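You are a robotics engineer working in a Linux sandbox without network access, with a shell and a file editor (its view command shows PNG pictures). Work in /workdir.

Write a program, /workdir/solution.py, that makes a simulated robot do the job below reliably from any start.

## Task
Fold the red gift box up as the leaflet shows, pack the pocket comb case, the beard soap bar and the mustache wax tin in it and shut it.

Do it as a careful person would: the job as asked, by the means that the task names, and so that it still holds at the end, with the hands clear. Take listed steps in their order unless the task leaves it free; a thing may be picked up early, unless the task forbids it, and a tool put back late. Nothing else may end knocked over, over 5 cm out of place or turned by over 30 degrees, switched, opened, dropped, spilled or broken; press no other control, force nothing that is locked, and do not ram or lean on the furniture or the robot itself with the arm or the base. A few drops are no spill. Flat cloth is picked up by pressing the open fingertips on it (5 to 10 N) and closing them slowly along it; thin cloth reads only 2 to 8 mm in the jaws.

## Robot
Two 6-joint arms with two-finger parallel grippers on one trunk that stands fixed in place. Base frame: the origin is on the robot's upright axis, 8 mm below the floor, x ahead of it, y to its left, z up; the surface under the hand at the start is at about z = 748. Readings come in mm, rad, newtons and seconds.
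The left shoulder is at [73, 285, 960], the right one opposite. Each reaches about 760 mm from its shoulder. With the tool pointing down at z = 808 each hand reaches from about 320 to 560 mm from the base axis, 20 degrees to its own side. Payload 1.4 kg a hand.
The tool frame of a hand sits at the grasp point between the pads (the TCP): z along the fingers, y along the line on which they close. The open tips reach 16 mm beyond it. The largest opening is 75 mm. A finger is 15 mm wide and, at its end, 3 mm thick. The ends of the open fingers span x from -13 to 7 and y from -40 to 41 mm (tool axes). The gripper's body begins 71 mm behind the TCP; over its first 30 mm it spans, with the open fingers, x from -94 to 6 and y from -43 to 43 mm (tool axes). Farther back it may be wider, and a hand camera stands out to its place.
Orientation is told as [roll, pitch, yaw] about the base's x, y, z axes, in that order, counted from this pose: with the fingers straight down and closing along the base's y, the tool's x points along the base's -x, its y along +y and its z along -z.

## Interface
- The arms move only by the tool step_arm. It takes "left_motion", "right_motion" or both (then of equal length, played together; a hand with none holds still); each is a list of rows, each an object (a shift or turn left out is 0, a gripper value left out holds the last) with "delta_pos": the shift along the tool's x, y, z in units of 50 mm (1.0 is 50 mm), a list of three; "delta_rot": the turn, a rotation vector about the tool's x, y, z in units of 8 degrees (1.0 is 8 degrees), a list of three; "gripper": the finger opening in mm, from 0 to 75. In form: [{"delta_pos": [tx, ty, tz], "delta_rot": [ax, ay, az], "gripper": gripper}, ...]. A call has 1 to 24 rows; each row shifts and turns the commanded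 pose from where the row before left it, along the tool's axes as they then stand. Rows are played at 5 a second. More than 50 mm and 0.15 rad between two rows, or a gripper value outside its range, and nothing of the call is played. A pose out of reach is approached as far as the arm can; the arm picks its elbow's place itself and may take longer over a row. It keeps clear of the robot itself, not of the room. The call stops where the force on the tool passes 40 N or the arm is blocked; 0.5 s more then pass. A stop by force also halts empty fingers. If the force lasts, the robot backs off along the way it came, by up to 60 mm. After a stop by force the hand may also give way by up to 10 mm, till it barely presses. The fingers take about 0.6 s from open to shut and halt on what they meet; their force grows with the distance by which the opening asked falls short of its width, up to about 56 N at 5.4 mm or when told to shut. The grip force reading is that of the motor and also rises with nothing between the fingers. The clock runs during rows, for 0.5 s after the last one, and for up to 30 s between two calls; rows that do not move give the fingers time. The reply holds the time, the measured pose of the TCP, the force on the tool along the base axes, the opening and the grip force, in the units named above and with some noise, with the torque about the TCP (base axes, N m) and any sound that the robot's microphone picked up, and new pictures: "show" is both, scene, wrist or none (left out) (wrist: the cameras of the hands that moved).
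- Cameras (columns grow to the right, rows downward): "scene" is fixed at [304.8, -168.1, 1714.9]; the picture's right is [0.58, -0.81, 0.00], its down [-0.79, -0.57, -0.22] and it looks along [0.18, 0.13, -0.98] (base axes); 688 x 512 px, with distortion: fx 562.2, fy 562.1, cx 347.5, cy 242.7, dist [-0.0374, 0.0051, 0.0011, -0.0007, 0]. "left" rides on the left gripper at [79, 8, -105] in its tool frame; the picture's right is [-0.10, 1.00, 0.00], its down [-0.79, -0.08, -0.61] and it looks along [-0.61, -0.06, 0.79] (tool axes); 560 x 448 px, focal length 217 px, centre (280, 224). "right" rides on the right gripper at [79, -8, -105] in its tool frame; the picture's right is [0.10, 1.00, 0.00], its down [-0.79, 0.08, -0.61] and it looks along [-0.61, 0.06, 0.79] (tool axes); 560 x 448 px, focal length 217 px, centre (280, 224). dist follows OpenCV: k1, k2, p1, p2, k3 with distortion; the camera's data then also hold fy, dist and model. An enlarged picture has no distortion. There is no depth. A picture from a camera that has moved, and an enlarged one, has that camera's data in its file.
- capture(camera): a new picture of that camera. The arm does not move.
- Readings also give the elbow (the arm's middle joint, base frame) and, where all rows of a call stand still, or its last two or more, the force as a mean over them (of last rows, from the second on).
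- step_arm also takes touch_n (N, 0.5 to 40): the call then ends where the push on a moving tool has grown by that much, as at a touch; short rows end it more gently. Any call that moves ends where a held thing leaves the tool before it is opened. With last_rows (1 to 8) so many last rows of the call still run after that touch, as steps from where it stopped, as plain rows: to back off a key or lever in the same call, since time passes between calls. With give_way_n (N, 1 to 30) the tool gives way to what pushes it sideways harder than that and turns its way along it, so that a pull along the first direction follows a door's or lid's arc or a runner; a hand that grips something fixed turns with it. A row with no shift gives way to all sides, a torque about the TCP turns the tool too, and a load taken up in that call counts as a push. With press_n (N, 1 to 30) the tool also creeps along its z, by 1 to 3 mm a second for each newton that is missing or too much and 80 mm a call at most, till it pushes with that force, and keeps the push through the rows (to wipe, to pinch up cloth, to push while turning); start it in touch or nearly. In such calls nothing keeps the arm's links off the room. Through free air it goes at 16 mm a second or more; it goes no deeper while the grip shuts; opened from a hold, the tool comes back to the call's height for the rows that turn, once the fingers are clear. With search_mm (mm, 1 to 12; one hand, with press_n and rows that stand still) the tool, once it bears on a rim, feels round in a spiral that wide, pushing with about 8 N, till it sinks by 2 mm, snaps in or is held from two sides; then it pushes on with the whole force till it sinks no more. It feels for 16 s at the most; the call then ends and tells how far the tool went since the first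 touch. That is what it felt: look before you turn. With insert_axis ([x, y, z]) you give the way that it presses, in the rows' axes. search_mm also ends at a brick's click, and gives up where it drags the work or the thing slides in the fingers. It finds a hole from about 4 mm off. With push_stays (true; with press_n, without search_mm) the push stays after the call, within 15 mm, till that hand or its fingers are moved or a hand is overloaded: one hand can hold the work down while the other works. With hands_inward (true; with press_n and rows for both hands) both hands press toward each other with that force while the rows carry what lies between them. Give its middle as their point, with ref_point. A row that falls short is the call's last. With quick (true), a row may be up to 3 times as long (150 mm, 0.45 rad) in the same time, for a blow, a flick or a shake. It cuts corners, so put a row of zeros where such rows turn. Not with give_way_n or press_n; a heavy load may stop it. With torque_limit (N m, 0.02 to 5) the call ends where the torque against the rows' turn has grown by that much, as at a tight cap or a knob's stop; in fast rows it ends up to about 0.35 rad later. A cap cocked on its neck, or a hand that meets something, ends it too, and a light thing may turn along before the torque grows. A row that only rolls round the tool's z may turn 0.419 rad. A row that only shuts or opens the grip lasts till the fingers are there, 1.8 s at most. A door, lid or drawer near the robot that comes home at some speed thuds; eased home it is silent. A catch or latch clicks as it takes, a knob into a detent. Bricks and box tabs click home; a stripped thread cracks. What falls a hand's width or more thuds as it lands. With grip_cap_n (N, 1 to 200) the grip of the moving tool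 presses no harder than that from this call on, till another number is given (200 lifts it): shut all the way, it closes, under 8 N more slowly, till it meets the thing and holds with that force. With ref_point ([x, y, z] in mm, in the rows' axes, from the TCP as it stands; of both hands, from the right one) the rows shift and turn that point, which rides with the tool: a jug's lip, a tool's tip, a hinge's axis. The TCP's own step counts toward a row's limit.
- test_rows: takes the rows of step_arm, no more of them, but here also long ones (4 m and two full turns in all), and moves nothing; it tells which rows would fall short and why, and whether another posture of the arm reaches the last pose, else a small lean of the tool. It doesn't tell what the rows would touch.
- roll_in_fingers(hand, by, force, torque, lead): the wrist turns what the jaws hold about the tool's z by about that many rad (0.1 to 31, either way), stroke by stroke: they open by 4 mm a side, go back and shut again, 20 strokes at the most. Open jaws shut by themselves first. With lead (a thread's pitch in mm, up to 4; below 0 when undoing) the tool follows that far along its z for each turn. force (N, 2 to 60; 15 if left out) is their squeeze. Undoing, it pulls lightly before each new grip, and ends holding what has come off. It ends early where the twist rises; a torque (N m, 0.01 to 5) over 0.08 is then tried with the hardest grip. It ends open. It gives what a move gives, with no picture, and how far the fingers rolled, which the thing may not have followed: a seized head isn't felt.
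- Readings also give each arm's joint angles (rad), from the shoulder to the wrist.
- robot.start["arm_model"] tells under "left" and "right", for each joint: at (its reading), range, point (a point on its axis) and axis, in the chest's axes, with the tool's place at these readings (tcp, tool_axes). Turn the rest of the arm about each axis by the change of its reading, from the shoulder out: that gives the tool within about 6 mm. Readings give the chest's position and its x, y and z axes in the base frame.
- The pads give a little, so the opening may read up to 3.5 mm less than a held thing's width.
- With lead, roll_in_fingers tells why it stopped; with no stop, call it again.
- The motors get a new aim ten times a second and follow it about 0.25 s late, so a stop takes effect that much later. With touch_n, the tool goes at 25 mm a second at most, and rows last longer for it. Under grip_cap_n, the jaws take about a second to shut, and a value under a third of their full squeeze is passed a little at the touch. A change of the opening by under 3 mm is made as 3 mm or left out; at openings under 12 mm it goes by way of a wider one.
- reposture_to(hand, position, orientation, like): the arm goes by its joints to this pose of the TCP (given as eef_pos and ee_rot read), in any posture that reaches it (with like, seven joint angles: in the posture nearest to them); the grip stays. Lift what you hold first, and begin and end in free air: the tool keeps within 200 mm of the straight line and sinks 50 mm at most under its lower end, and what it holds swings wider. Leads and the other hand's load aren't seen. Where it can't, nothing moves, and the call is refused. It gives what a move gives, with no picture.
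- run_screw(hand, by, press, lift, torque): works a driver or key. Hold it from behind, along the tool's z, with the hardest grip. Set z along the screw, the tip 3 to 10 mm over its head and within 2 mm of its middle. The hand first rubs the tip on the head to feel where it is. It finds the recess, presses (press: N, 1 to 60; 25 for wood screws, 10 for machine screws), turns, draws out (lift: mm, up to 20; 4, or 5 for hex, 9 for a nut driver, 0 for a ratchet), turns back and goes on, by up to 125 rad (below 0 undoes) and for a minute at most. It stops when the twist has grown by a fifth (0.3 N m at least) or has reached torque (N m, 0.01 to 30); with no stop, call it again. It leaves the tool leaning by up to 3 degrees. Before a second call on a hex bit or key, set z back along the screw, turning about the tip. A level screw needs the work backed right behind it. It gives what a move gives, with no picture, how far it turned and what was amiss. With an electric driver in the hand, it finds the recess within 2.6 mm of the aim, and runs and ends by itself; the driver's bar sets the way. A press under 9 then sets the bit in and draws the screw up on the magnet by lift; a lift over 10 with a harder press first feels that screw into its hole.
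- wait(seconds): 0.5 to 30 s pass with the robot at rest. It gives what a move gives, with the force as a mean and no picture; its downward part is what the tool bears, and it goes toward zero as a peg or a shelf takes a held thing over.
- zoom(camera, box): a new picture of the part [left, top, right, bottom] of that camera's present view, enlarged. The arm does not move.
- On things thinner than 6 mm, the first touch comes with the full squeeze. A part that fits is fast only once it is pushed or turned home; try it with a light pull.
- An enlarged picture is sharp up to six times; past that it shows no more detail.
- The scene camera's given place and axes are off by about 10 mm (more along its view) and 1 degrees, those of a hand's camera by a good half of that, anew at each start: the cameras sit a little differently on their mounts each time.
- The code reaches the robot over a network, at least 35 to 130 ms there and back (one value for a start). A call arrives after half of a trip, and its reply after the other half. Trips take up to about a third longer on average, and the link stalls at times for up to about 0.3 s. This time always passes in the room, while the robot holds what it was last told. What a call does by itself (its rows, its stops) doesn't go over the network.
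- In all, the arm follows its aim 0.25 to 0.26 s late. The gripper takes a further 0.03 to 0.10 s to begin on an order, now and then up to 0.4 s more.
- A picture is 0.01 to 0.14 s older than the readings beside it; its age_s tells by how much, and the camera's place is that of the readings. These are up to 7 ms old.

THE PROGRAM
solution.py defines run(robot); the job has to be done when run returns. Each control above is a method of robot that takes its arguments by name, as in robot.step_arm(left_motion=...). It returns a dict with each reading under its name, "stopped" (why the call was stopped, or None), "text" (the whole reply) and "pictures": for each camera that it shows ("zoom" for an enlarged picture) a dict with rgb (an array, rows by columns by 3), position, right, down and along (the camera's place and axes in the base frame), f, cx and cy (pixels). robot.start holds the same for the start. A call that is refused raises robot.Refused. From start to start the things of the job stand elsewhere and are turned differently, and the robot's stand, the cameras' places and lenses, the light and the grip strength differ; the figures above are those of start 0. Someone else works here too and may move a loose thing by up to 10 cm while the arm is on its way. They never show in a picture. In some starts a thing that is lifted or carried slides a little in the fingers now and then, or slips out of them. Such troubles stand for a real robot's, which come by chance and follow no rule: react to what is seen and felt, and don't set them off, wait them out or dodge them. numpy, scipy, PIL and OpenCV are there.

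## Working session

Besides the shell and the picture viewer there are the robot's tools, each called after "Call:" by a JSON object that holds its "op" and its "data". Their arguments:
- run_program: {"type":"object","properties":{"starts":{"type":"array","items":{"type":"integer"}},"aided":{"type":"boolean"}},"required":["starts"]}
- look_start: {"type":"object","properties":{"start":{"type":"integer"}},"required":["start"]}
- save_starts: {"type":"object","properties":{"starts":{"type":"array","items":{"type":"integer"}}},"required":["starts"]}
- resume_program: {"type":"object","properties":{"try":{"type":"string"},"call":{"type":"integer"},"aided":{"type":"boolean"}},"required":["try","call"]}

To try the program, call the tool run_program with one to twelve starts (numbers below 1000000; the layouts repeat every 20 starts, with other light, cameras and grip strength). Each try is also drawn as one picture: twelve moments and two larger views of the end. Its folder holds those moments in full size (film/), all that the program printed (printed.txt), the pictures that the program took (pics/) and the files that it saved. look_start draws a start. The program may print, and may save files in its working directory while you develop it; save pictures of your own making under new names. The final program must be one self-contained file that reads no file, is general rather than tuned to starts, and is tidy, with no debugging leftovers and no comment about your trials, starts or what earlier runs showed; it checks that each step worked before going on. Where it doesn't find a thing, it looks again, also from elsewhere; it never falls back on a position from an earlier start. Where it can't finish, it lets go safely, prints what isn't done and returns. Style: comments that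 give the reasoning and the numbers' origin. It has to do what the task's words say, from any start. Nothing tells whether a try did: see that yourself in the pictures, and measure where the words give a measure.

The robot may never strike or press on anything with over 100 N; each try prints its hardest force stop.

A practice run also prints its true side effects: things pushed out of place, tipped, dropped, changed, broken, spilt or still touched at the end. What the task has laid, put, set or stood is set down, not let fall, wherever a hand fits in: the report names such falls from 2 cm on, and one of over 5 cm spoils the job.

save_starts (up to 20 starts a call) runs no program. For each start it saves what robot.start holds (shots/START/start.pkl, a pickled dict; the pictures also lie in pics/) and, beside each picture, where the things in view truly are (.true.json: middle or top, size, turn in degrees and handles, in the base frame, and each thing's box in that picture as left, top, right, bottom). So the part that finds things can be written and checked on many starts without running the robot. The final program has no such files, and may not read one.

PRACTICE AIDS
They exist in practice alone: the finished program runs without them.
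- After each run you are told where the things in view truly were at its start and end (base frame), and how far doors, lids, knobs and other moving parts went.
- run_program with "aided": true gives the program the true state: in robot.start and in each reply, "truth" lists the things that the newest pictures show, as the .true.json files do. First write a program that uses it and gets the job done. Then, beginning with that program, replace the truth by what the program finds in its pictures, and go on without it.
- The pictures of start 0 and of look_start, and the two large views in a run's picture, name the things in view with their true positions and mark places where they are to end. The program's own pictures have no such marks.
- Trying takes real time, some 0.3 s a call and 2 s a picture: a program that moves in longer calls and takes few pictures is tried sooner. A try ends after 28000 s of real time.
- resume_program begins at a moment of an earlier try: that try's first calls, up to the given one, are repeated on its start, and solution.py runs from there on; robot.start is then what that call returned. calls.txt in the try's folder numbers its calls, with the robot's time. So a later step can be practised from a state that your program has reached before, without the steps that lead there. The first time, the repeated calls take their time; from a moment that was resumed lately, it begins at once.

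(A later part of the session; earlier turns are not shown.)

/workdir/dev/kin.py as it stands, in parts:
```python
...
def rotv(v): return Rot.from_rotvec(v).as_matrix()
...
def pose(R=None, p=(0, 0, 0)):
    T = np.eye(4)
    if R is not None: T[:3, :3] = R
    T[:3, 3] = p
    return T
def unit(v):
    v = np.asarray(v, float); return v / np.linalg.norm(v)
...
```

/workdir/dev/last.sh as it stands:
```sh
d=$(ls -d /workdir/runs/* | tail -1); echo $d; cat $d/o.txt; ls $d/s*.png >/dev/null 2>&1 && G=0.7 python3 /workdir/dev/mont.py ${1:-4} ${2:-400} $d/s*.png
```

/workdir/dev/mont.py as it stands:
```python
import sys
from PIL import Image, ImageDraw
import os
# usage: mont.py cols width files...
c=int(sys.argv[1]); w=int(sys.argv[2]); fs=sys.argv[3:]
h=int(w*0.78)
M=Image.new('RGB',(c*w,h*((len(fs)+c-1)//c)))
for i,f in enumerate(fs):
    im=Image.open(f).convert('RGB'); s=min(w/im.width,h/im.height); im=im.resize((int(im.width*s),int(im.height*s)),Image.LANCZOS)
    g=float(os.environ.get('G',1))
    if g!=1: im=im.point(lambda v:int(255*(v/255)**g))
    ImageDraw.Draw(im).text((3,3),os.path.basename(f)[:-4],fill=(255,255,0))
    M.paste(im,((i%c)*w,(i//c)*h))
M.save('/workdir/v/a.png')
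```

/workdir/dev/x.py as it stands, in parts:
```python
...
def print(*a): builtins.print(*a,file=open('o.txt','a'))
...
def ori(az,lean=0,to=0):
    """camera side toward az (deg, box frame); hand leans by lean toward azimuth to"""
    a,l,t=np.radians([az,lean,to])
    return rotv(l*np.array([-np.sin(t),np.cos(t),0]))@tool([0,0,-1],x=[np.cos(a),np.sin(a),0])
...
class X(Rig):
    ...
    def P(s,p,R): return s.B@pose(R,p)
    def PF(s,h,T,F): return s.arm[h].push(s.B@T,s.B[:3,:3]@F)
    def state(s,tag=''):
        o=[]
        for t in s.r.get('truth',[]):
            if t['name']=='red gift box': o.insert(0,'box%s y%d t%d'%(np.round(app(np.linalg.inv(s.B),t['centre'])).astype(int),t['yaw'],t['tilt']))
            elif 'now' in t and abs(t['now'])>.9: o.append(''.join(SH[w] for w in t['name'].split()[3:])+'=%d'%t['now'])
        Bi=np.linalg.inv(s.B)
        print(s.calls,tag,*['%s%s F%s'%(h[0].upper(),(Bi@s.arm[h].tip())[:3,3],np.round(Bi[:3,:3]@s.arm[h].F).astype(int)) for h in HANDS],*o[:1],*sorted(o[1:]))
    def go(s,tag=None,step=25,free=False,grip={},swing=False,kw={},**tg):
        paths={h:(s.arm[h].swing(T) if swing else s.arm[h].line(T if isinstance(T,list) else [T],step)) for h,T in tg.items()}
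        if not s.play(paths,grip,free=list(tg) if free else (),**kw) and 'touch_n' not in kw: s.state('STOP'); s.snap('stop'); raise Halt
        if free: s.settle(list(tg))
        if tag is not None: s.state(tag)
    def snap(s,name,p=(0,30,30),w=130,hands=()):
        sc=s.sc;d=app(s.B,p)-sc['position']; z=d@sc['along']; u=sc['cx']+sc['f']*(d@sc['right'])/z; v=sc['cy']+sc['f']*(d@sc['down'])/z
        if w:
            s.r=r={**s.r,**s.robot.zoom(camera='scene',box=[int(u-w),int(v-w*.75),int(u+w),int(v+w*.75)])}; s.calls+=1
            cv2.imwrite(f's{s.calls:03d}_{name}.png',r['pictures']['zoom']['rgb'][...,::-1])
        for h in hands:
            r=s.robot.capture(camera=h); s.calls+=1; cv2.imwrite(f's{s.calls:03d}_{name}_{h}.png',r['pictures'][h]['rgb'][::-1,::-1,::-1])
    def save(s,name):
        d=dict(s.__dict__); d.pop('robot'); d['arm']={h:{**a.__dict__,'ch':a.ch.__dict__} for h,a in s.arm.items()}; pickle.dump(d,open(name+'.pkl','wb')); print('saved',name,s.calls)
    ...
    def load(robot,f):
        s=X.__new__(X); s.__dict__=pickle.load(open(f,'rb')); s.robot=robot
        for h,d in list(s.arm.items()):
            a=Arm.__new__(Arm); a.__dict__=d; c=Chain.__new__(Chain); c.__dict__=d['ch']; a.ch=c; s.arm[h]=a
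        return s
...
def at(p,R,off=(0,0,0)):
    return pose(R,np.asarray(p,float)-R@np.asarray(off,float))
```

```bash
cd /workdir/dev; cat >> x.py <<'EOF'
def hz(x,h,name,y=0,w=50):
    k=1 if h=='left' else -1
    d=np.array([0,y,16.])-[79,8*k,-105]; z=d@[-.61,-.06*k,.79]; u=280+217*(d@[-.1*k,1,0])/z; v=224+217*(d@[-.79,-.08*k,-.61])/z
    r=x.robot.zoom(camera=h,box=[int(u-w),int(v-w*.75),int(u+w),int(v+w*.75)]); x.calls+=1
    cv2.imwrite(f's{x.calls:03d}_{name}.png',r['pictures']['zoom']['rgb'][::-1,::-1,::-1])
def rd(ax,deg): return rotv(unit(ax)*np.radians(deg))
EOF
cat > e5.py <<'EOF'
def run(robot):
    x=X.load(robot,'/workdir/runs/015_start2/a.pkl'); P=x.P
    g=40
    O=lambda lean,rock,yaw: rd([0,0,1],yaw)@rd([0,1,0],lean)@rd([1,0,0],-rock)@ori(270)
    R=O(8,-2,-4); off=np.array((7,g/2,0))*[1,np.sign(R[0,1]),1]
    print(R)
    Q=lambda u,z,F=(0,0,0),R=R:x.PF('right',at([u,0,z],R,off),F)
    def arc(t,N=4,L=58,h=149,R=R,Tn=0):
        c,s=np.cos(np.radians(t)),np.sin(np.radians(t)); return Q(h+L*c,L*s,(-N*c-Tn*s,0,-N*s+Tn*c),R)
    for top in (20,40,70):
        x.go(right=[Q(215,30),Q(212,5)],free=True,grip=dict(right=g))
        x.go('down',step=4,right=Q(211,0,(0,0,-1)))
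        x.go('edge',step=4,right=Q(207,0,(-4,0,-1.5))); hz(x,'right','edge',off[1])
        x.go('rock',step=8,right=[Q(206.5,12,(-4,0,0),O(8,25,-4)),Q(206.5,12,(-4,0,0),O(12,28,8))]); hz(x,'right','rock',off[1])
        R2=O(12,28,8)
        for t in range(20,top+11,20): x.go('  %d'%t,step=8,right=[arc(t-5,R=R2),arc(t,R=R2)])
        hz(x,'right','top',off[1])
        x.go('rel',right=Q(225,60))
    x.save('b')
EOF
cat kin.py arm.py x.py e5.py > ../solution.py
```

```text
(no output)
```

Call:
{"op": "resume_program", "data": {"try": "runs/015_start2", "call": 25, "aided": true}}

```text
start 2: the program ran to its end; ended at 67 s after 39 calls; force stops 0; side effects: gift box is still touched; picture: runs/016_start2/film.png
truly, at the start (base frame, mm): red gift box middle [294.0, -11.0, 740.0], turned -96.0 degrees; pocket comb case middle [451.0, -274.0, 747.0], turned 103.0 degrees; red gift box inside top [298.0, -12.0, 741.0], turned -96.0 degrees; beard soap bar middle [376.0, -442.0, 749.0], turned -41.0 degrees; mustache wax tin middle [416.0, 338.0, 748.0], turned 178.0 degrees; red gift box front wall middle [210.0, -2.0, 740.0], turned to 0.0 degrees (shut 90.0, open 0.0); red gift box left outer wall middle [306.0, 106.0, 740.0], turned to -0.0 degrees (shut 90.0, open 0.0); red gift box left front ear middle [223.0, 107.0, 740.0], turned to -0.0 degrees (shut 90.0, open 0.0); red gift box left wall top middle [310.0, 137.0, 740.0], turned to 0.0 degrees (shut 90.0, open 0.0); red gift box right wall top middle [279.0, -159.0, 740.0], turned to 0.0 degrees (shut 90.0, open 0.0); red gift box right inner wall middle [276.0, -190.0, 740.0], turned to 0.0 degrees (shut 90.0, open 0.0); red gift box back wall middle [379.0, -20.0, 740.0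], turned to -0.0 degrees (shut 90.0, open 0.0); red gift box right outer wall middle [282.0, -128.0, 740.0], turned to -0.0 degrees (shut 90.0, open 0.0); red gift box left back ear middle [389.0, 90.0, 740.0], turned to 0.0 degrees (shut 90.0, open 0.0); red gift box left inner wall middle [313.0, 167.0, 740.0], turned to 0.0 degrees (shut 90.0, open 0.0); red gift box right back ear middle [366.0, -130.0, 740.0], turned to 0.0 degrees (shut 90.0, open 0.0)
truly, at the end (base frame, mm): red gift box middle [338.0, 2.0, 740.0], turned -95.0 degrees; pocket comb case middle [451.0, -274.0, 747.0], turned 103.0 degrees; red gift box inside top [342.0, 2.0, 741.0], turned -95.0 degrees; beard soap bar middle [376.0, -442.0, 749.0], turned -41.0 degrees; red gift box right inner wall middle [324.0, -174.0, 753.0], turned to 19.1 degrees (shut 90.0, open 0.0); red gift box left outer wall middle [348.0, 119.0, 740.0], turned to 0.0 degrees (shut 90.0, open 0.0); red gift box back wall middle [423.0, -4.0, 740.0], turned to -0.0 degrees (shut 90.0, open 0.0); red gift box front wall middle [254.0, 9.0, 740.0], turned to 0.0 degrees (shut 90.0, open 0.0); red gift box right wall top middle [326.0, -146.0, 741.0], turned to 5.9 degrees (shut 90.0, open 0.0); red gift box left wall top middle [350.0, 151.0, 740.0], turned to -0.0 degrees (shut 90.0, open 0.0); red gift box left back ear middle [430.0, 106.0, 740.0], turned to 0.0 degrees (shut 90.0, open 0.0); red gift box left front ear middle [264.0, 119.0, 740.0], turned to 0.0 degrees (shut 90.0, open 0.0); red gift box right outer wall middle [329.0, -115.0, 740.0], turned to 0.0 degrees (shut 90.0, open 0.0); red gift box left inner wall middle [353.0, 181.0, 740.0], turned to -0.0 degrees (shut 90.0, open 0.0); red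 gift box right back ear middle [413.0, -115.0, 740.0], turned to 0.0 degrees (shut 90.0, open 0.0); red gift box right front ear middle [246.0, -101.0, 740.0], turned to 0.0 degrees (shut 90.0, open 0.0)
truly, parts that move: red gift box front wall turns from 90 (shut) to 0 (open) degrees: 0 at the start, 0 to 0 on the way, 0 at the end; red gift box left outer wall turns from 90 (shut) to 0 (open) degrees: -0 at the start, -0 to -0 on the way, 0 at the end; red gift box left front ear turns from 90 (shut) to 0 (open) degrees: -0 at the start, -0 to -0 on the way, 0 at the end; red gift box left wall top turns from 90 (shut) to 0 (open) degrees: 0 at the start, 0 to 0 on the way, -0 at the end; red gift box right wall top turns from 90 (shut) to 0 (open) degrees: 0 at the start, 0 to 20 on the way, 5.9 at the end; red gift box right inner wall turns from 90 (shut) to 0 (open) degrees: 0 at the start, 0 to 45.4 on the way, 19.1 at the end; red gift box back wall turns from 90 (shut) to 0 (open) degrees: -0 at the start, -0 to -0 on the way, -0 at the end; red gift box right outer wall turns from 90 (shut) to 0 (open) degrees: -0 at the start, -0 to 10.4 on the way, 0 at the end
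```

```bash
cd /workdir; sh dev/last.sh 3 500
```

```text
/workdir/runs/016_start2
[[-0.1 -1.  -0.1]
 [-1.   0.1  0. ]
 [-0.   0.1 -1. ]]
31 down L[-31.9  -0.6   1.4] F[-1  0 14] R[193.4   7.5   3.8] F[0 0 4] box[0 0 1] y-95 t0
32 edge L[-32.   -0.5   1.4] F[ 0  0 13] R[186.1   8.3   4.1] F[ 5 -1  3] box[0 0 1] y-95 t0
34 rock L[-31.9  -0.6   1.4] F[-1  0 14] R[166.6   9.3  15.2] F[ 1 -1  0] box[0 0 1] y-95 t0
36   20 L[-31.9  -0.6   1.4] F[-1  0 13] R[164.   11.4  17.8] F[-1  1 -2] box[0 0 1] y-95 t0
38 rel L[-31.8  -0.7   1.4] F[-2  0 12] R[203.9   5.9  64.3] F[-2  3  0] box[0 0 1] y-95 t0
44 down L[-31.9  -0.6   1.4] F[ 0  0 13] R[192.9   6.6   3.8] F[1 1 6] box[0 0 1] y-95 t0
45 edge L[-31.9  -0.6   1.4] F[-1  1 13] R[186.2   6.8   3.7] F[ 5 -1  2] box[0 0 1] y-95 t0
47 rock L[-31.9  -0.6   1.4] F[ 0  1 12] R[187.3   1.5  17.4] F[ 6 -3  2] box[0 0 1] y-95 t0 Riw=7 Rwt=7
49   20 L[-31.9  -0.7   1.4] F[-1  0 13] R[186.8   1.4  20.1] F[ 4 -1  0] box[0 0 1] y-95 t0 Riw=8 Rwt=8
50   40 L[-32.2  -0.5   1.4] F[-1  1 12] R[177.9   1.9  37. ] F[ 5 -2  1] box[-1  0  1] y-95 t0 Riw=20 Rwt=15
52 rel L[-32.1  -0.6   1.4] F[-2  1 12] R[204.3   7.2  64.7] F[ 0  2 -1] box[-1  0  1] y-95 t0 Riw=4 Rwt=1
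54 down L[-32.1  -0.5   1.4] F[ 0  1 12] R[193.6   7.    3.5] F[2 1 6] box[-1  0  1] y-95 t0 Riw=4 Rwt=1
55 edge L[-32.2  -0.6   1.4] F[-1  1 12] R[184.8   7.3   3.9] F[ 5 -1  3] box[-1  0  1] y-95 t0 Riw=5 Rwt=1
57 rock L[-32.2  -0.6   1.4] F[ 0  0 13] R[184.8   0.2  19.1] F[ 5 -3  2] box[-1  0  1] y-95 t0 Riw=13 Rwt=8
59   20 L[-32.2  -0.6   1.4] F[-2  0 13] R[184.7   0.5  20.8] F[4 0 0] box[-1  0  1] y-95 t0 Riw=13 Rwt=9
60   40 L[-32.5  -0.7   1.6] F[ 0  0 13] R[173.4   5.3  35.1] F[ 3  0 -1] box[-1  0  1] y-95 t0 Riw=22 Row=3 Rwt=16
61   60 L[-32.5  -0.7   1.6] F[ 0  0 12] R[158.6   5.1  45.2] F[ 2 -1  0] box[-1  0  1] y-95 t0 Riw=39 Row=2 Rwt=19
62   80 L[-32.5  -0.7   1.6] F[-1  1 13] R[142.6  10.7  48.1] F[ 2 -2  0] box[-1  0  1] y-95 t0 Riw=45 Row=10 Rwt=20
64 rel L[-32.4  -0.7   1.6] F[-2  0 13] R[205.9   7.2  64.8] F[-1  1  0] box[-1  0  1] y-95 t0 Riw=19 Rwt=5
saved b 64
```

View /workdir/v/a.png

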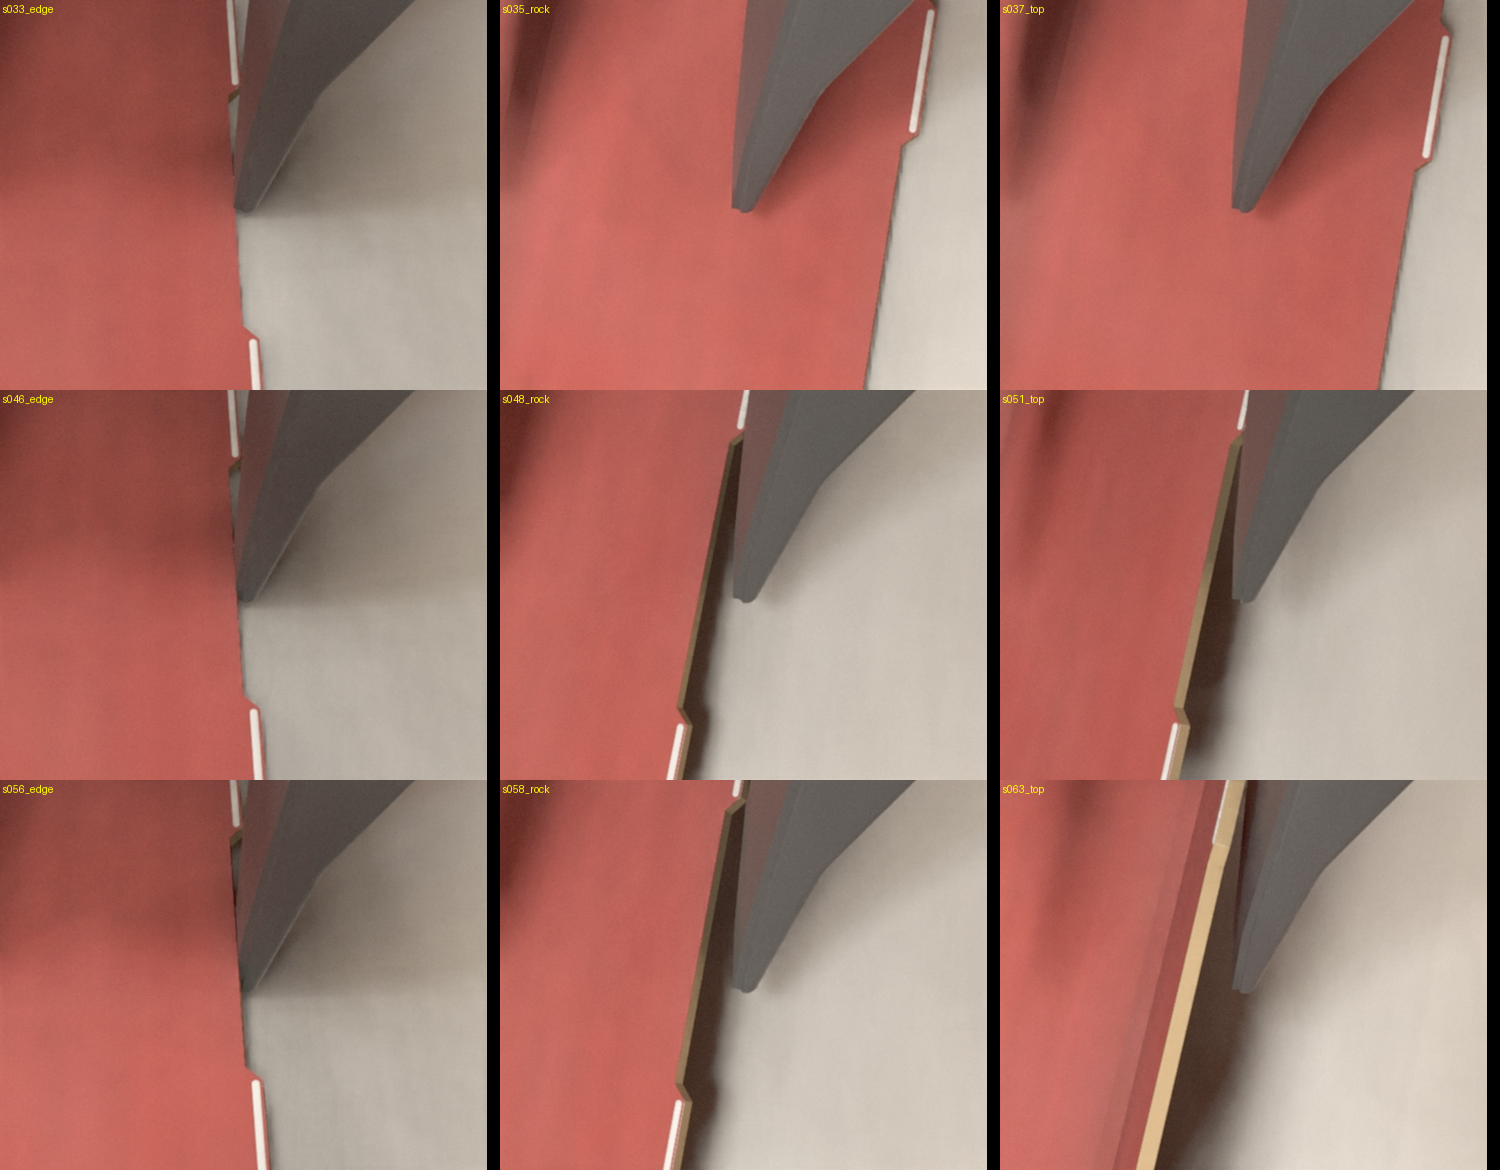

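```bash
cd /workdir/dev; cat > e5.py <<'EOF'
def run(robot):
    x=X.load(robot,'/workdir/runs/016_start2/b.pkl'); P=x.P
    RL=ori(250,35,170)
    x.go(left=[P([-30,0,20],RL),P([-75,0,20],RL),P([-75,0,8],RL)],right=[P([235,0,30],ori(270,35,0)),P([222,0,6],ori(270,35,0))],grip=dict(right=0),free=True)
    x.go('hold',step=5,left=x.PF('left',pose(RL,[-75,0,2]),[0,0,-10]))
    def arc(t,L,lean):
        c,s=np.cos(np.radians(t)),np.sin(np.radians(t)); return P([88.3+L*c+4*s,0,1+L*s-2*c],ori(270,lean,0))
    x.go('under',step=8,right=[arc(4,110,35),arc(25,105,35),arc(45,90,35),arc(60,65,35),arc(70,48,30)])
    x.snap('a')
    for t,w in ((90,0),(90,5),(90,20),(120,0),(120,10),(150,0),(150,10),(170,0),(170,10)):
        x.go('push%d'%t,step=15,right=[arc(a,48,30) for a in range(60,t+1,15)]+[arc(t,48,30)])
        if w: x.r=robot.wait(seconds=w); x.calls+=1; x.state('  wait%d'%w); x.snap('w')
        x.go('  rel',step=25,right=[arc(a,52,30) for a in range(t,44,-20)]+[P([200,0,40],ori(270,35,0))])
        x.go(right=arc(50,55,30))
    x.go(right=P([220,0,40],ori(270,35,0)))
    x.r=robot.wait(seconds=30); x.calls+=1; x.state('  wait30')
    x.snap('e')
    x.save('b')
EOF
cat kin.py arm.py x.py e5.py > ../solution.py
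```

```text
(no output)
```

Call:
{"op": "resume_program", "data": {"try": "runs/016_start2", "call": 64, "aided": true}}

```text
start 2: the program ran to its end; ended at 217 s after 47 calls; force stops 0; side effects: gift box is still touched; picture: runs/017_start2/film.png
truly, at the start (base frame, mm): red gift box middle [294.0, -11.0, 740.0], turned -96.0 degrees; pocket comb case middle [451.0, -274.0, 747.0], turned 103.0 degrees; red gift box inside top [298.0, -12.0, 741.0], turned -96.0 degrees; beard soap bar middle [376.0, -442.0, 749.0], turned -41.0 degrees; mustache wax tin middle [416.0, 338.0, 748.0], turned 178.0 degrees; red gift box front wall middle [210.0, -2.0, 740.0], turned to 0.0 degrees (shut 90.0, open 0.0); red gift box left outer wall middle [306.0, 106.0, 740.0], turned to -0.0 degrees (shut 90.0, open 0.0); red gift box left front ear middle [223.0, 107.0, 740.0], turned to -0.0 degrees (shut 90.0, open 0.0); red gift box left wall top middle [310.0, 137.0, 740.0], turned to 0.0 degrees (shut 90.0, open 0.0); red gift box right wall top middle [279.0, -159.0, 740.0], turned to 0.0 degrees (shut 90.0, open 0.0); red gift box right inner wall middle [276.0, -190.0, 740.0], turned to 0.0 degrees (shut 90.0, open 0.0); red gift box back wall middle [379.0, -20.0, 740.0], turned to -0.0 degrees (shut 90.0, open 0.0); red gift box right outer wall middle [282.0, -128.0, 740.0], turned to -0.0 degrees (shut 90.0, open 0.0); red gift box left back ear middle [389.0, 90.0, 740.0], turned to 0.0 degrees (shut 90.0, open 0.0); red gift box left inner wall middle [313.0, 167.0, 740.0], turned to 0.0 degrees (shut 90.0, open 0.0); red gift box right back ear middle [366.0, -130.0, 740.0], turned to 0.0 degrees (shut 90.0, open 0.0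)
truly, at the end (base frame, mm): red gift box middle [337.0, 3.0, 740.0], turned -95.0 degrees; pocket comb case middle [451.0, -274.0, 747.0], turned 103.0 degrees; red gift box inside top [341.0, 2.0, 741.0], turned -95.0 degrees; beard soap bar middle [376.0, -442.0, 749.0], turned -41.0 degrees; mustache wax tin middle [416.0, 338.0, 748.0], turned 178.0 degrees; red gift box left outer wall middle [347.0, 120.0, 740.0], turned to 0.0 degrees (shut 90.0, open 0.0); red gift box left wall top middle [349.0, 151.0, 740.0], turned to -0.0 degrees (shut 90.0, open 0.0); red gift box right inner wall middle [325.0, -157.0, 769.0], turned to 63.5 degrees (shut 90.0, open 0.0); red gift box left back ear middle [429.0, 106.0, 740.0], turned to 0.0 degrees (shut 90.0, open 0.0); red gift box left front ear middle [263.0, 119.0, 740.0], turned to 0.0 degrees (shut 90.0, open 0.0); red gift box left inner wall middle [352.0, 182.0, 740.0], turned to -0.0 degrees (shut 90.0, open 0.0); red gift box right wall top middle [326.0, -146.0, 742.0], turned to 8.1 degrees (shut 90.0, open 0.0); red gift box back wall middle [422.0, -4.0, 740.0], turned to -0.0 degrees (shut 90.0, open 0.0); red gift box front wall middle [253.0, 9.0, 740.0], turned to 0.0 degrees (shut 90.0, open 0.0); red gift box right outer wall middle [328.0, -115.0, 741.0], turned to 0.9 degrees (shut 90.0, open 0.0); red gift box right front ear middle [246.0, -101.0, 740.0], turned to 0.0 degrees (shut 90.0, open 0.0)
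truly, parts that move: red gift box front wall turns from 90 (shut) to 0 (open) degrees: 0 at the start, 0 to 0 on the way, 0 at the end; red gift box left outer wall turns from 90 (shut) to 0 (open) degrees: -0 at the start, -0 to -0 on the way, 0 at the end; red gift box left front ear turns from 90 (shut) to 0 (open) degrees: -0 at the start, -0 to -0 on the way, 0 at the end; red gift box left wall top turns from 90 (shut) to 0 (open) degrees: 0 at the start, 0 to 0 on the way, -0 at the end; red gift box right wall top turns from 90 (shut) to 0 (open) degrees: 0 at the start, 0 to 20.4 on the way, 8.1 at the end; red gift box right inner wall turns from 90 (shut) to 0 (open) degrees: 0 at the start, 0 to 112.6 on the way, 63.5 at the end; red gift box back wall turns from 90 (shut) to 0 (open) degrees: -0 at the start, -0 to -0 on the way, -0 at the end; red gift box right outer wall turns from 90 (shut) to 0 (open) degrees: -0 at the start, -0 to 10.4 on the way, 0.9 at the end
```

```bash
cd /workdir; sh dev/last.sh 4 400
```

```text
/workdir/runs/017_start2
69 hold L[-78.1  -0.5   2. ] F[-1  1 12] R[224.1   0.3   6.4] F[1 0 0] box[-2  0  1] y-95 t0 Riw=19 Rwt=5
70 under L[-78.1  -0.6   2. ] F[-1 -1 13] R[109.8   0.2  44.8] F[ 1 -1  0] box[-2  0  1] y-95 t0 Riw=112 Row=9 Rwt=20
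72 push90 L[-78.   -0.6   2. ] F[-1  1 12] R[92.7  1.6 50.3] F[ 1 -1  1] box[-2  0  1] y-95 t0 Riw=57 Rwt=6
73   rel L[-77.9  -0.7   2. ] F[ 0  0 12] R[199.9  -0.2  40.4] F[ 0 -2  0] box[-2  0  1] y-95 t0 Riw=42 Rwt=4
75 push90 L[-77.9  -0.7   2. ] F[ 1  1 12] R[92.5  0.6 50.1] F[ 0 -1  1] box[-2  0  1] y-95 t0 Riw=58 Rwt=6
76   wait5 L[-77.9  -0.7   2. ] F[ 1  1 12] R[92.5  0.6 50.1] F[ 0 -1  1] box[-2  0  1] y-95 t0 Riw=58 Rwt=6
78   rel L[-77.8  -0.8   2. ] F[-1  1 13] R[198.8  -0.7  39.3] F[ 0 -1 -1] box[-2  0  1] y-95 t0 Riw=43 Rwt=4
80 push90 L[-77.8  -0.8   2. ] F[ 0  0 12] R[93.2  1.7 47.5] F[ 1 -1  1] box[-2  0  1] y-95 t0 Riw=59 Rwt=6
81   wait20 L[-77.8  -0.8   2. ] F[ 0  0 12] R[93.2  1.7 47.5] F[ 1 -1  1] box[-2  0  1] y-95 t0 Riw=59 Rwt=6
83   rel L[-77.7  -0.9   2. ] F[-1  1 12] R[198.6   0.   40.9] F[ 0 -1  0] box[-2  0  1] y-95 t0 Riw=45 Rwt=5
85 push120 L[-77.7  -0.9   2. ] F[ 0  0 11] R[67.9 -0.2 43.8] F[ 1 -1  1] box[-2  0  1] y-95 t0 Riw=60 Rwt=6
86   rel L[-77.6  -0.9   2. ] F[-1 -1 12] R[199.6  -2.8  39.4] F[ 0 -2  0] box[-2  0  1] y-95 t0 Riw=45 Rwt=5
88 push120 L[-77.6  -0.9   2. ] F[ 1  0 12] R[67.2  0.  43.5] F[ 1 -1  0] box[-2  0  1] y-95 t0 Riw=61 Rwt=6
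89   wait10 L[-77.6  -0.9   2. ] F[ 1  0 12] R[67.2  0.  43.5] F[ 1 -1  0] box[-2  0  1] y-95 t0 Riw=61 Rwt=6
91   rel L[-77.5  -1.    2. ] F[-2 -1 12] R[200.   -1.3  39.4] F[ 0 -1  0] box[-2  0  1] y-95 t0 Riw=46 Rwt=5
93 push150 L[-77.5  -1.    2. ] F[ 0  0 11] R[50.1 -0.4 26.6] F[ 1 -1  0] box[-2  0  1] y-95 t0 Riw=61 Rwt=6
94   rel L[-77.5  -1.    2. ] F[ 0  0 12] R[198.8   2.   40.9] F[ 0 -1  1] box[-2  0  1] y-95 t0 Riw=47 Rwt=5
96 push150 L[-77.5  -1.    2. ] F[-1  0 11] R[49.1  0.4 28.2] F[ 2 -1  1] box[-2  0  1] y-95 t0 Riw=62 Rwt=6
97   wait10 L[-77.5  -1.    2. ] F[-1  0 11] R[49.1  0.4 28.2] F[ 2 -1  1] box[-2  0  1] y-95 t0 Riw=62 Rwt=6
99   rel L[-77.5  -1.    2. ] F[-2 -1 11] R[199.4  -1.2  39.9] F[ 0 -2  0] box[-2  0  1] y-95 t0 Riw=47 Rwt=5
101 push170 L[-77.3  -0.9   1.8] F[ 0  1 11] R[42.4 -0.  12.2] F[ 0 -1  1] box[-2  0  1] y-95 t0 Rwt=6
102   rel L[-77.2  -0.9   1.8] F[-1  0 12] R[199.1  -0.3  40.8] F[ 0 -1  1] box[-2  0  1] y-95 t0 Riw=48 Rwt=5
104 push170 L[-77.3  -0.9   1.8] F[-1  0 12] R[42.8 -0.5 12.4] F[1 0 1] box[-2 -1  1] y-95 t0 Rwt=6
105   wait10 L[-77.3  -0.9   1.8] F[-1  0 12] R[42.8 -0.5 12.4] F[1 0 1] box[-2 -1  1] y-95 t0 Rwt=6
107   rel L[-77.2  -0.9   1.7] F[-2 -1 10] R[200.7  -1.2  40.1] F[-1 -2  1] box[-2 -1  1] y-95 t0 Riw=48 Rwt=5
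110   wait30 L[-77.2  -0.9   1.7] F[-1  0 11] R[220.5   0.   39.6] F[ 0 -2  1] box[-2 -1  1] y-95 t0 Riw=63 Rwt=8
saved b 111
```

View /workdir/v/a.png

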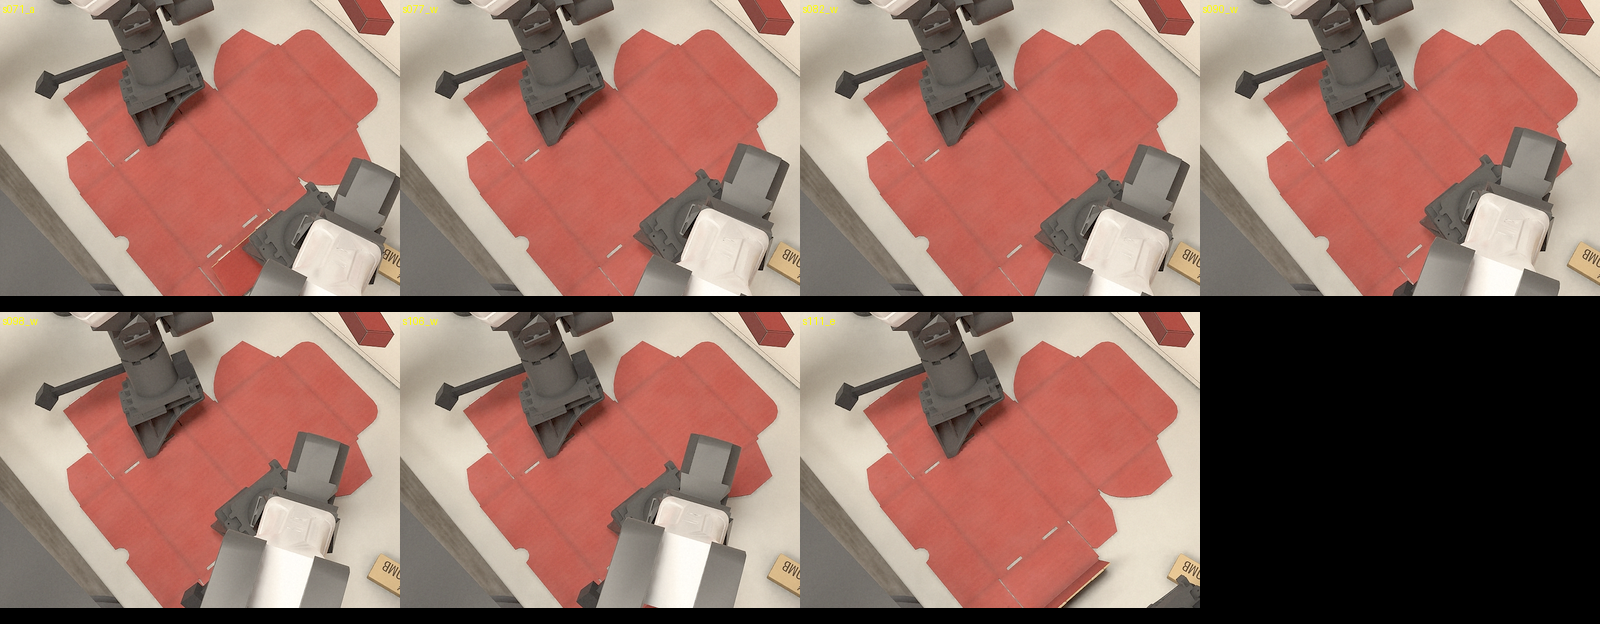

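```bash
cd /workdir/dev; cat > e5.py <<'EOF'
def run(robot):
    x=X.load(robot,'/workdir/runs/017_start2/b.pkl'); P=x.P
    R=ori(270,19,0)
    x.go(right=[P([220,0,80],R),P([177,0,75],R),P([161,0,30],R)],grip=dict(right=30),free=True)
    x.go('grip',grip=dict(right=0))
    x.go('up',step=10,right=[P([161-60+60*np.cos(t),0,30+60*np.sin(t)],R) for t in np.radians([15,30,45,60,70])])
    x.go('open',grip=dict(right=75))
    x.go('away',right=[P([150,0,150],R),P([230,0,120],R),P([230,0,20],ori(270,45,0))],grip=dict(right=60))
    x.snap('a')
    x.go(grip=dict(right=0))
    def arc(t,L,lean):
        c,s=np.cos(np.radians(t)),np.sin(np.radians(t)); return P([88.3+L*c+4*s,0,1+L*s-2*c],ori(270,lean,0))
    x.go('under',step=15,right=[arc(8,90,45),arc(12,55,45),arc(30,45,45),arc(60,45,35)])
    for t,w in ((90,0),(90,5),(90,25),(120,0),(120,10),(150,0),(150,10),(165,0),(165,20)):
        x.go('push%d'%t,step=15,right=[arc(a,45,30) for a in range(60,t+1,15)]+[arc(t,45,30)])
        if w: x.r=robot.wait(seconds=w); x.calls+=1; x.state('  wait%d'%w); x.snap('w')
        x.go('  rel',step=25,right=[arc(a,45,30) for a in range(t,59,-20)]+[P([170,0,20],ori(270,45,0))])
        x.go(right=arc(40,45,40))
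    x.go(right=P([220,0,40],ori(270,35,0)))
    x.r=robot.wait(seconds=30); x.calls+=1; x.state('  wait30')
    x.snap('e')
    x.save('b')
EOF
cat kin.py arm.py x.py e5.py > ../solution.py
```

```text
(no output)
```

Call:
{"op": "resume_program", "data": {"try": "runs/017_start2", "call": 111, "aided": true}}

```text
start 2: the program ran to its end; ended at 381 s after 48 calls; force stops 0; side effects: gift box is still touched; picture: runs/018_start2/film.png
truly, at the start (base frame, mm): red gift box middle [294.0, -11.0, 740.0], turned -96.0 degrees; pocket comb case middle [451.0, -274.0, 747.0], turned 103.0 degrees; red gift box inside top [298.0, -12.0, 741.0], turned -96.0 degrees; beard soap bar middle [376.0, -442.0, 749.0], turned -41.0 degrees; mustache wax tin middle [416.0, 338.0, 748.0], turned 178.0 degrees; red gift box front wall middle [210.0, -2.0, 740.0], turned to 0.0 degrees (shut 90.0, open 0.0); red gift box left outer wall middle [306.0, 106.0, 740.0], turned to -0.0 degrees (shut 90.0, open 0.0); red gift box left front ear middle [223.0, 107.0, 740.0], turned to -0.0 degrees (shut 90.0, open 0.0); red gift box left wall top middle [310.0, 137.0, 740.0], turned to 0.0 degrees (shut 90.0, open 0.0); red gift box right wall top middle [279.0, -159.0, 740.0], turned to 0.0 degrees (shut 90.0, open 0.0); red gift box right inner wall middle [276.0, -190.0, 740.0], turned to 0.0 degrees (shut 90.0, open 0.0); red gift box back wall middle [379.0, -20.0, 740.0], turned to -0.0 degrees (shut 90.0, open 0.0); red gift box right outer wall middle [282.0, -128.0, 740.0], turned to -0.0 degrees (shut 90.0, open 0.0); red gift box left back ear middle [389.0, 90.0, 740.0], turned to 0.0 degrees (shut 90.0, open 0.0); red gift box left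 inner wall middle [313.0, 167.0, 740.0], turned to 0.0 degrees (shut 90.0, open 0.0); red gift box right back ear middle [366.0, -130.0, 740.0], turned to 0.0 degrees (shut 90.0, open 0.0)
truly, at the end (base frame, mm): red gift box middle [337.0, 2.0, 740.0], turned -95.0 degrees; pocket comb case middle [451.0, -274.0, 747.0], turned 103.0 degrees; red gift box inside top [341.0, 1.0, 741.0], turned -95.0 degrees; beard soap bar middle [376.0, -442.0, 749.0], turned -41.0 degrees; mustache wax tin middle [416.0, 338.0, 748.0], turned 178.0 degrees; red gift box left outer wall middle [347.0, 119.0, 741.0], turned to 0.6 degrees (shut 90.0, open 0.0); red gift box left wall top middle [349.0, 150.0, 741.0], turned to -0.0 degrees (shut 90.0, open 0.0); red gift box left back ear middle [429.0, 105.0, 741.0], turned to 1.3 degrees (shut 90.0, open 0.0); red gift box left front ear middle [263.0, 119.0, 741.0], turned to 1.3 degrees (shut 90.0, open 0.0); red gift box left inner wall middle [352.0, 181.0, 741.0], turned to -0.0 degrees (shut 90.0, open 0.0); red gift box back wall middle [422.0, -5.0, 740.0], turned to -0.0 degrees (shut 90.0, open 0.0); red gift box front wall middle [253.0, 9.0, 740.0], turned to 0.0 degrees (shut 90.0, open 0.0); red gift box right outer wall middle [330.0, -83.0, 769.0], turned to 97.7 degrees (shut 90.0, open 0.0); red gift box right wall top middle [330.0, -78.0, 800.0], turned to 5.3 degrees (shut 90.0, open 0.0); red gift box right back ear middle [411.0, -115.0, 740.0], turned to 0.0 degrees (shut 90.0, open 0.0); red gift box right front ear middle [245.0, -102.0, 740.0], turned to -0.0 degrees (shut 90.0, open 0.0)
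truly, parts that move: red gift box front wall turns from 90 (shut) to 0 (open) degrees: 0 at the start, 0 to 0 on the way, 0 at the end; red gift box left outer wall turns from 90 (shut) to 0 (open) degrees: -0 at the start, -0 to 0.8 on the way, 0.6 at the end; red gift box left front ear turns from 90 (shut) to 0 (open) degrees: -0 at the start, -0 to 1.4 on the way, 1.3 at the end; red gift box left wall top turns from 90 (shut) to 0 (open) degrees: 0 at the start, 0 to 0 on the way, -0 at the end; red gift box right wall top turns from 90 (shut) to 0 (open) degrees: 0 at the start, 0 to 20.4 on the way, 5.3 at the end; red gift box right inner wall turns from 90 (shut) to 0 (open) degrees: 0 at the start, 0 to 112.6 on the way, 37.7 at the end; red gift box back wall turns from 90 (shut) to 0 (open) degrees: -0 at the start, -0 to -0 on the way, -0 at the end; red gift box right outer wall turns from 90 (shut) to 0 (open) degrees: -0 at the start, -0 to 159.4 on the way, 97.7 at the end
```

```bash
cd /workdir; sh dev/last.sh 4 400
```

```text
/workdir/runs/018_start2
113 grip L[-76.7  -1.    1.7] F[ 0  1 11] R[160.4  -0.9  29.7] F[-1  1  3] box[-1 -1  1] y-95 t0 Riw=64 Rwt=5
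114 up L[-76.8  -1.1   1.7] F[ 1 -1 10] R[129.5  -2.6  84.5] F[ 2 -2  0] box[-1 -1  2] y-95 t1 Lbe=1 Lfe=1 Riw=12 Row=56 Rwt=3
115 open L[-76.7  -1.1   1.6] F[ 0  0 11] R[125.   -1.4  85.9] F[ 0 -1  0] box[-1 -1  1] y-95 t0 Lbe=1 Lfe=1 Riw=43 Row=23 Rwt=8
116 away L[-76.7  -1.1   1.6] F[-2  0 11] R[230.2   2.5  23.4] F[ 2 -3  5] box[-1 -1  1] y-95 t0 Lbe=1 Lfe=1 Riw=46 Row=23 Rwt=8
119 under L[-76.7  -1.1   1.6] F[-1 -1 12] R[117.7   1.8  39.6] F[ 1  0 -2] box[-1 -1  2] y-95 t0 Lbe=1 Lfe=1 Riw=46 Row=56 Rwt=8
120 push90 L[-76.8  -1.1   1.6] F[ 1  0 12] R[95.9  0.1 44.7] F[ 3 -2  0] box[-1 -1  1] y-95 t0 Lbe=1 Lfe=1 Riw=46 Row=82 Rwt=8
121   rel L[-76.7  -1.1   1.6] F[-2  0 12] R[168.9   0.2  19.7] F[-1 -1  0] box[-1 -1  1] y-95 t0 Lbe=1 Lfe=1 Riw=46 Row=38 Rwt=8
123 push90 L[-76.8  -1.1   1.6] F[ 0  1 11] R[94.5  0.3 46.8] F[0 0 0] box[-1 -1  1] y-95 t0 Lbe=1 Lfe=1 Riw=46 Row=84 Rwt=8
124   wait5 L[-76.8  -1.1   1.6] F[ 0  1 11] R[94.5  0.3 46.8] F[0 0 0] box[-1 -1  1] y-95 t0 Lbe=1 Lfe=1 Riw=46 Row=84 Rwt=8
126   rel L[-76.7  -1.2   1.6] F[-3 -1 13] R[170.   -3.   20.5] F[ 0 -2  1] box[-1 -1  1] y-95 t0 Lbe=1 Lfe=1 Riw=46 Row=46 Rwt=8
128 push90 L[-76.7  -1.2   1.6] F[ 1 -1 12] R[93.4  1.4 46.7] F[ 1 -1  0] box[-1 -1  1] y-95 t0 Lbe=1 Lfe=1 Riw=46 Row=85 Rwt=8
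129   wait25 L[-76.7  -1.2   1.6] F[ 1 -1 12] R[93.4  1.4 46.7] F[ 1 -1  0] box[-1 -1  1] y-95 t0 Lbe=1 Lfe=1 Riw=46 Row=85 Rwt=8
131   rel L[-76.7  -1.2   1.6] F[-2  0 12] R[170.6  -2.3  19.9] F[-1  0  1] box[-1 -1  1] y-95 t0 Lbe=1 Lfe=1 Riw=46 Row=48 Rwt=8
133 push120 L[-76.8  -1.2   1.6] F[-1  0 11] R[73.4  0.5 41.2] F[ 2 -2  2] box[-1 -1  1] y-95 t0 Lbe=1 Lfe=1 Riw=46 Row=112 Rwt=8
134   rel L[-76.7  -1.2   1.6] F[-3 -1 11] R[171.3  -2.3  20. ] F[0 1 0] box[-1 -1  1] y-95 t0 Lbe=1 Lfe=1 Riw=46 Row=55 Rwt=8
136 push120 L[-76.7  -1.2   1.6] F[ 1  0 11] R[71.3 -0.6 40.5] F[ 2 -1  0] box[-1 -1  1] y-95 t0 Lbe=1 Lfe=1 Riw=46 Row=115 Rwt=8
137   wait10 L[-76.7  -1.2   1.6] F[ 1  0 11] R[71.3 -0.6 40.5] F[ 2 -1  0] box[-1 -1  1] y-95 t0 Lbe=1 Lfe=1 Riw=46 Row=115 Rwt=8
139   rel L[-76.7  -1.2   1.6] F[-2 -1 12] R[170.3  -2.1  19.3] F[0 0 1] box[-1 -1  1] y-95 t0 Lbe=1 Lfe=1 Riw=46 Row=67 Rwt=8
141 push150 L[-76.7  -1.2   1.6] F[ 0  0 12] R[53.7  1.9 27. ] F[ 3 -1  2] box[-1 -1  1] y-95 t0 Lbe=1 Lfe=1 Riw=46 Row=144 Rwt=8
142   rel L[-76.7  -1.2   1.6] F[-2  0 12] R[171.   -1.7  22.2] F[0 1 0] box[-1 -1  1] y-95 t0 Lbe=1 Lfe=1 Riw=46 Row=75 Rwt=8
144 push150 L[-76.7  -1.2   1.6] F[ 0  0 11] R[52.6  0.1 27. ] F[ 1 -1  0] box[-1 -1  1] y-95 t0 Lbe=1 Lfe=1 Riw=46 Row=145 Rwt=8
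145   wait10 L[-76.7  -1.2   1.6] F[ 0  0 11] R[52.6  0.1 27. ] F[ 1 -1  0] box[-1 -1  1] y-95 t0 Lbe=1 Lfe=1 Riw=46 Row=145 Rwt=8
147   rel L[-76.7  -1.2   1.6] F[-1 -1 11] R[170.3  -2.5  21.1] F[-1 -1  1] box[-1 -1  1] y-95 t0 Lbe=1 Lfe=1 Row=87 Rwt=8
149 push165 L[-76.7  -1.2   1.6] F[ 0  0 11] R[46.9  1.4 18.2] F[1 0 1] box[-1 -1  1] y-95 t0 Lbe=1 Lfe=1 Riw=36 Row=159 Rwt=5
150   rel L[-76.7  -1.2   1.6] F[-1  0 12] R[172.3  -3.7  19.8] F[ 0 -1  0] box[-1 -1  1] y-95 t0 Lbe=1 Lfe=1 Row=91 Rwt=5
152 push165 L[-76.7  -1.2   1.6] F[ 0  0 10] R[46.5  0.2 17.7] F[2 0 2] box[-1 -1  1] y-95 t0 Lbe=1 Lfe=1 Riw=35 Row=159 Rwt=4
153   wait20 L[-76.7  -1.2   1.6] F[ 0  0 10] R[46.5  0.2 17.7] F[2 0 2] box[-1 -1  1] y-95 t0 Lbe=1 Lfe=1 Riw=35 Row=159 Rwt=4
155   rel L[-76.6  -1.3   1.6] F[-2  0 12] R[170.2  -2.   20. ] F[-1  0  1] box[-1 -1  1] y-95 t0 Lbe=1 Lfe=1 Row=97 Rwt=5
158   wait30 L[-76.6  -1.3   1.6] F[-1  0 11] R[219.9   1.6  43.2] F[ 0 -1 -1] box[-1 -1  1] y-95 t0 Lbe=1 Lfe=1 Row=97 Rwt=5
saved b 159
```

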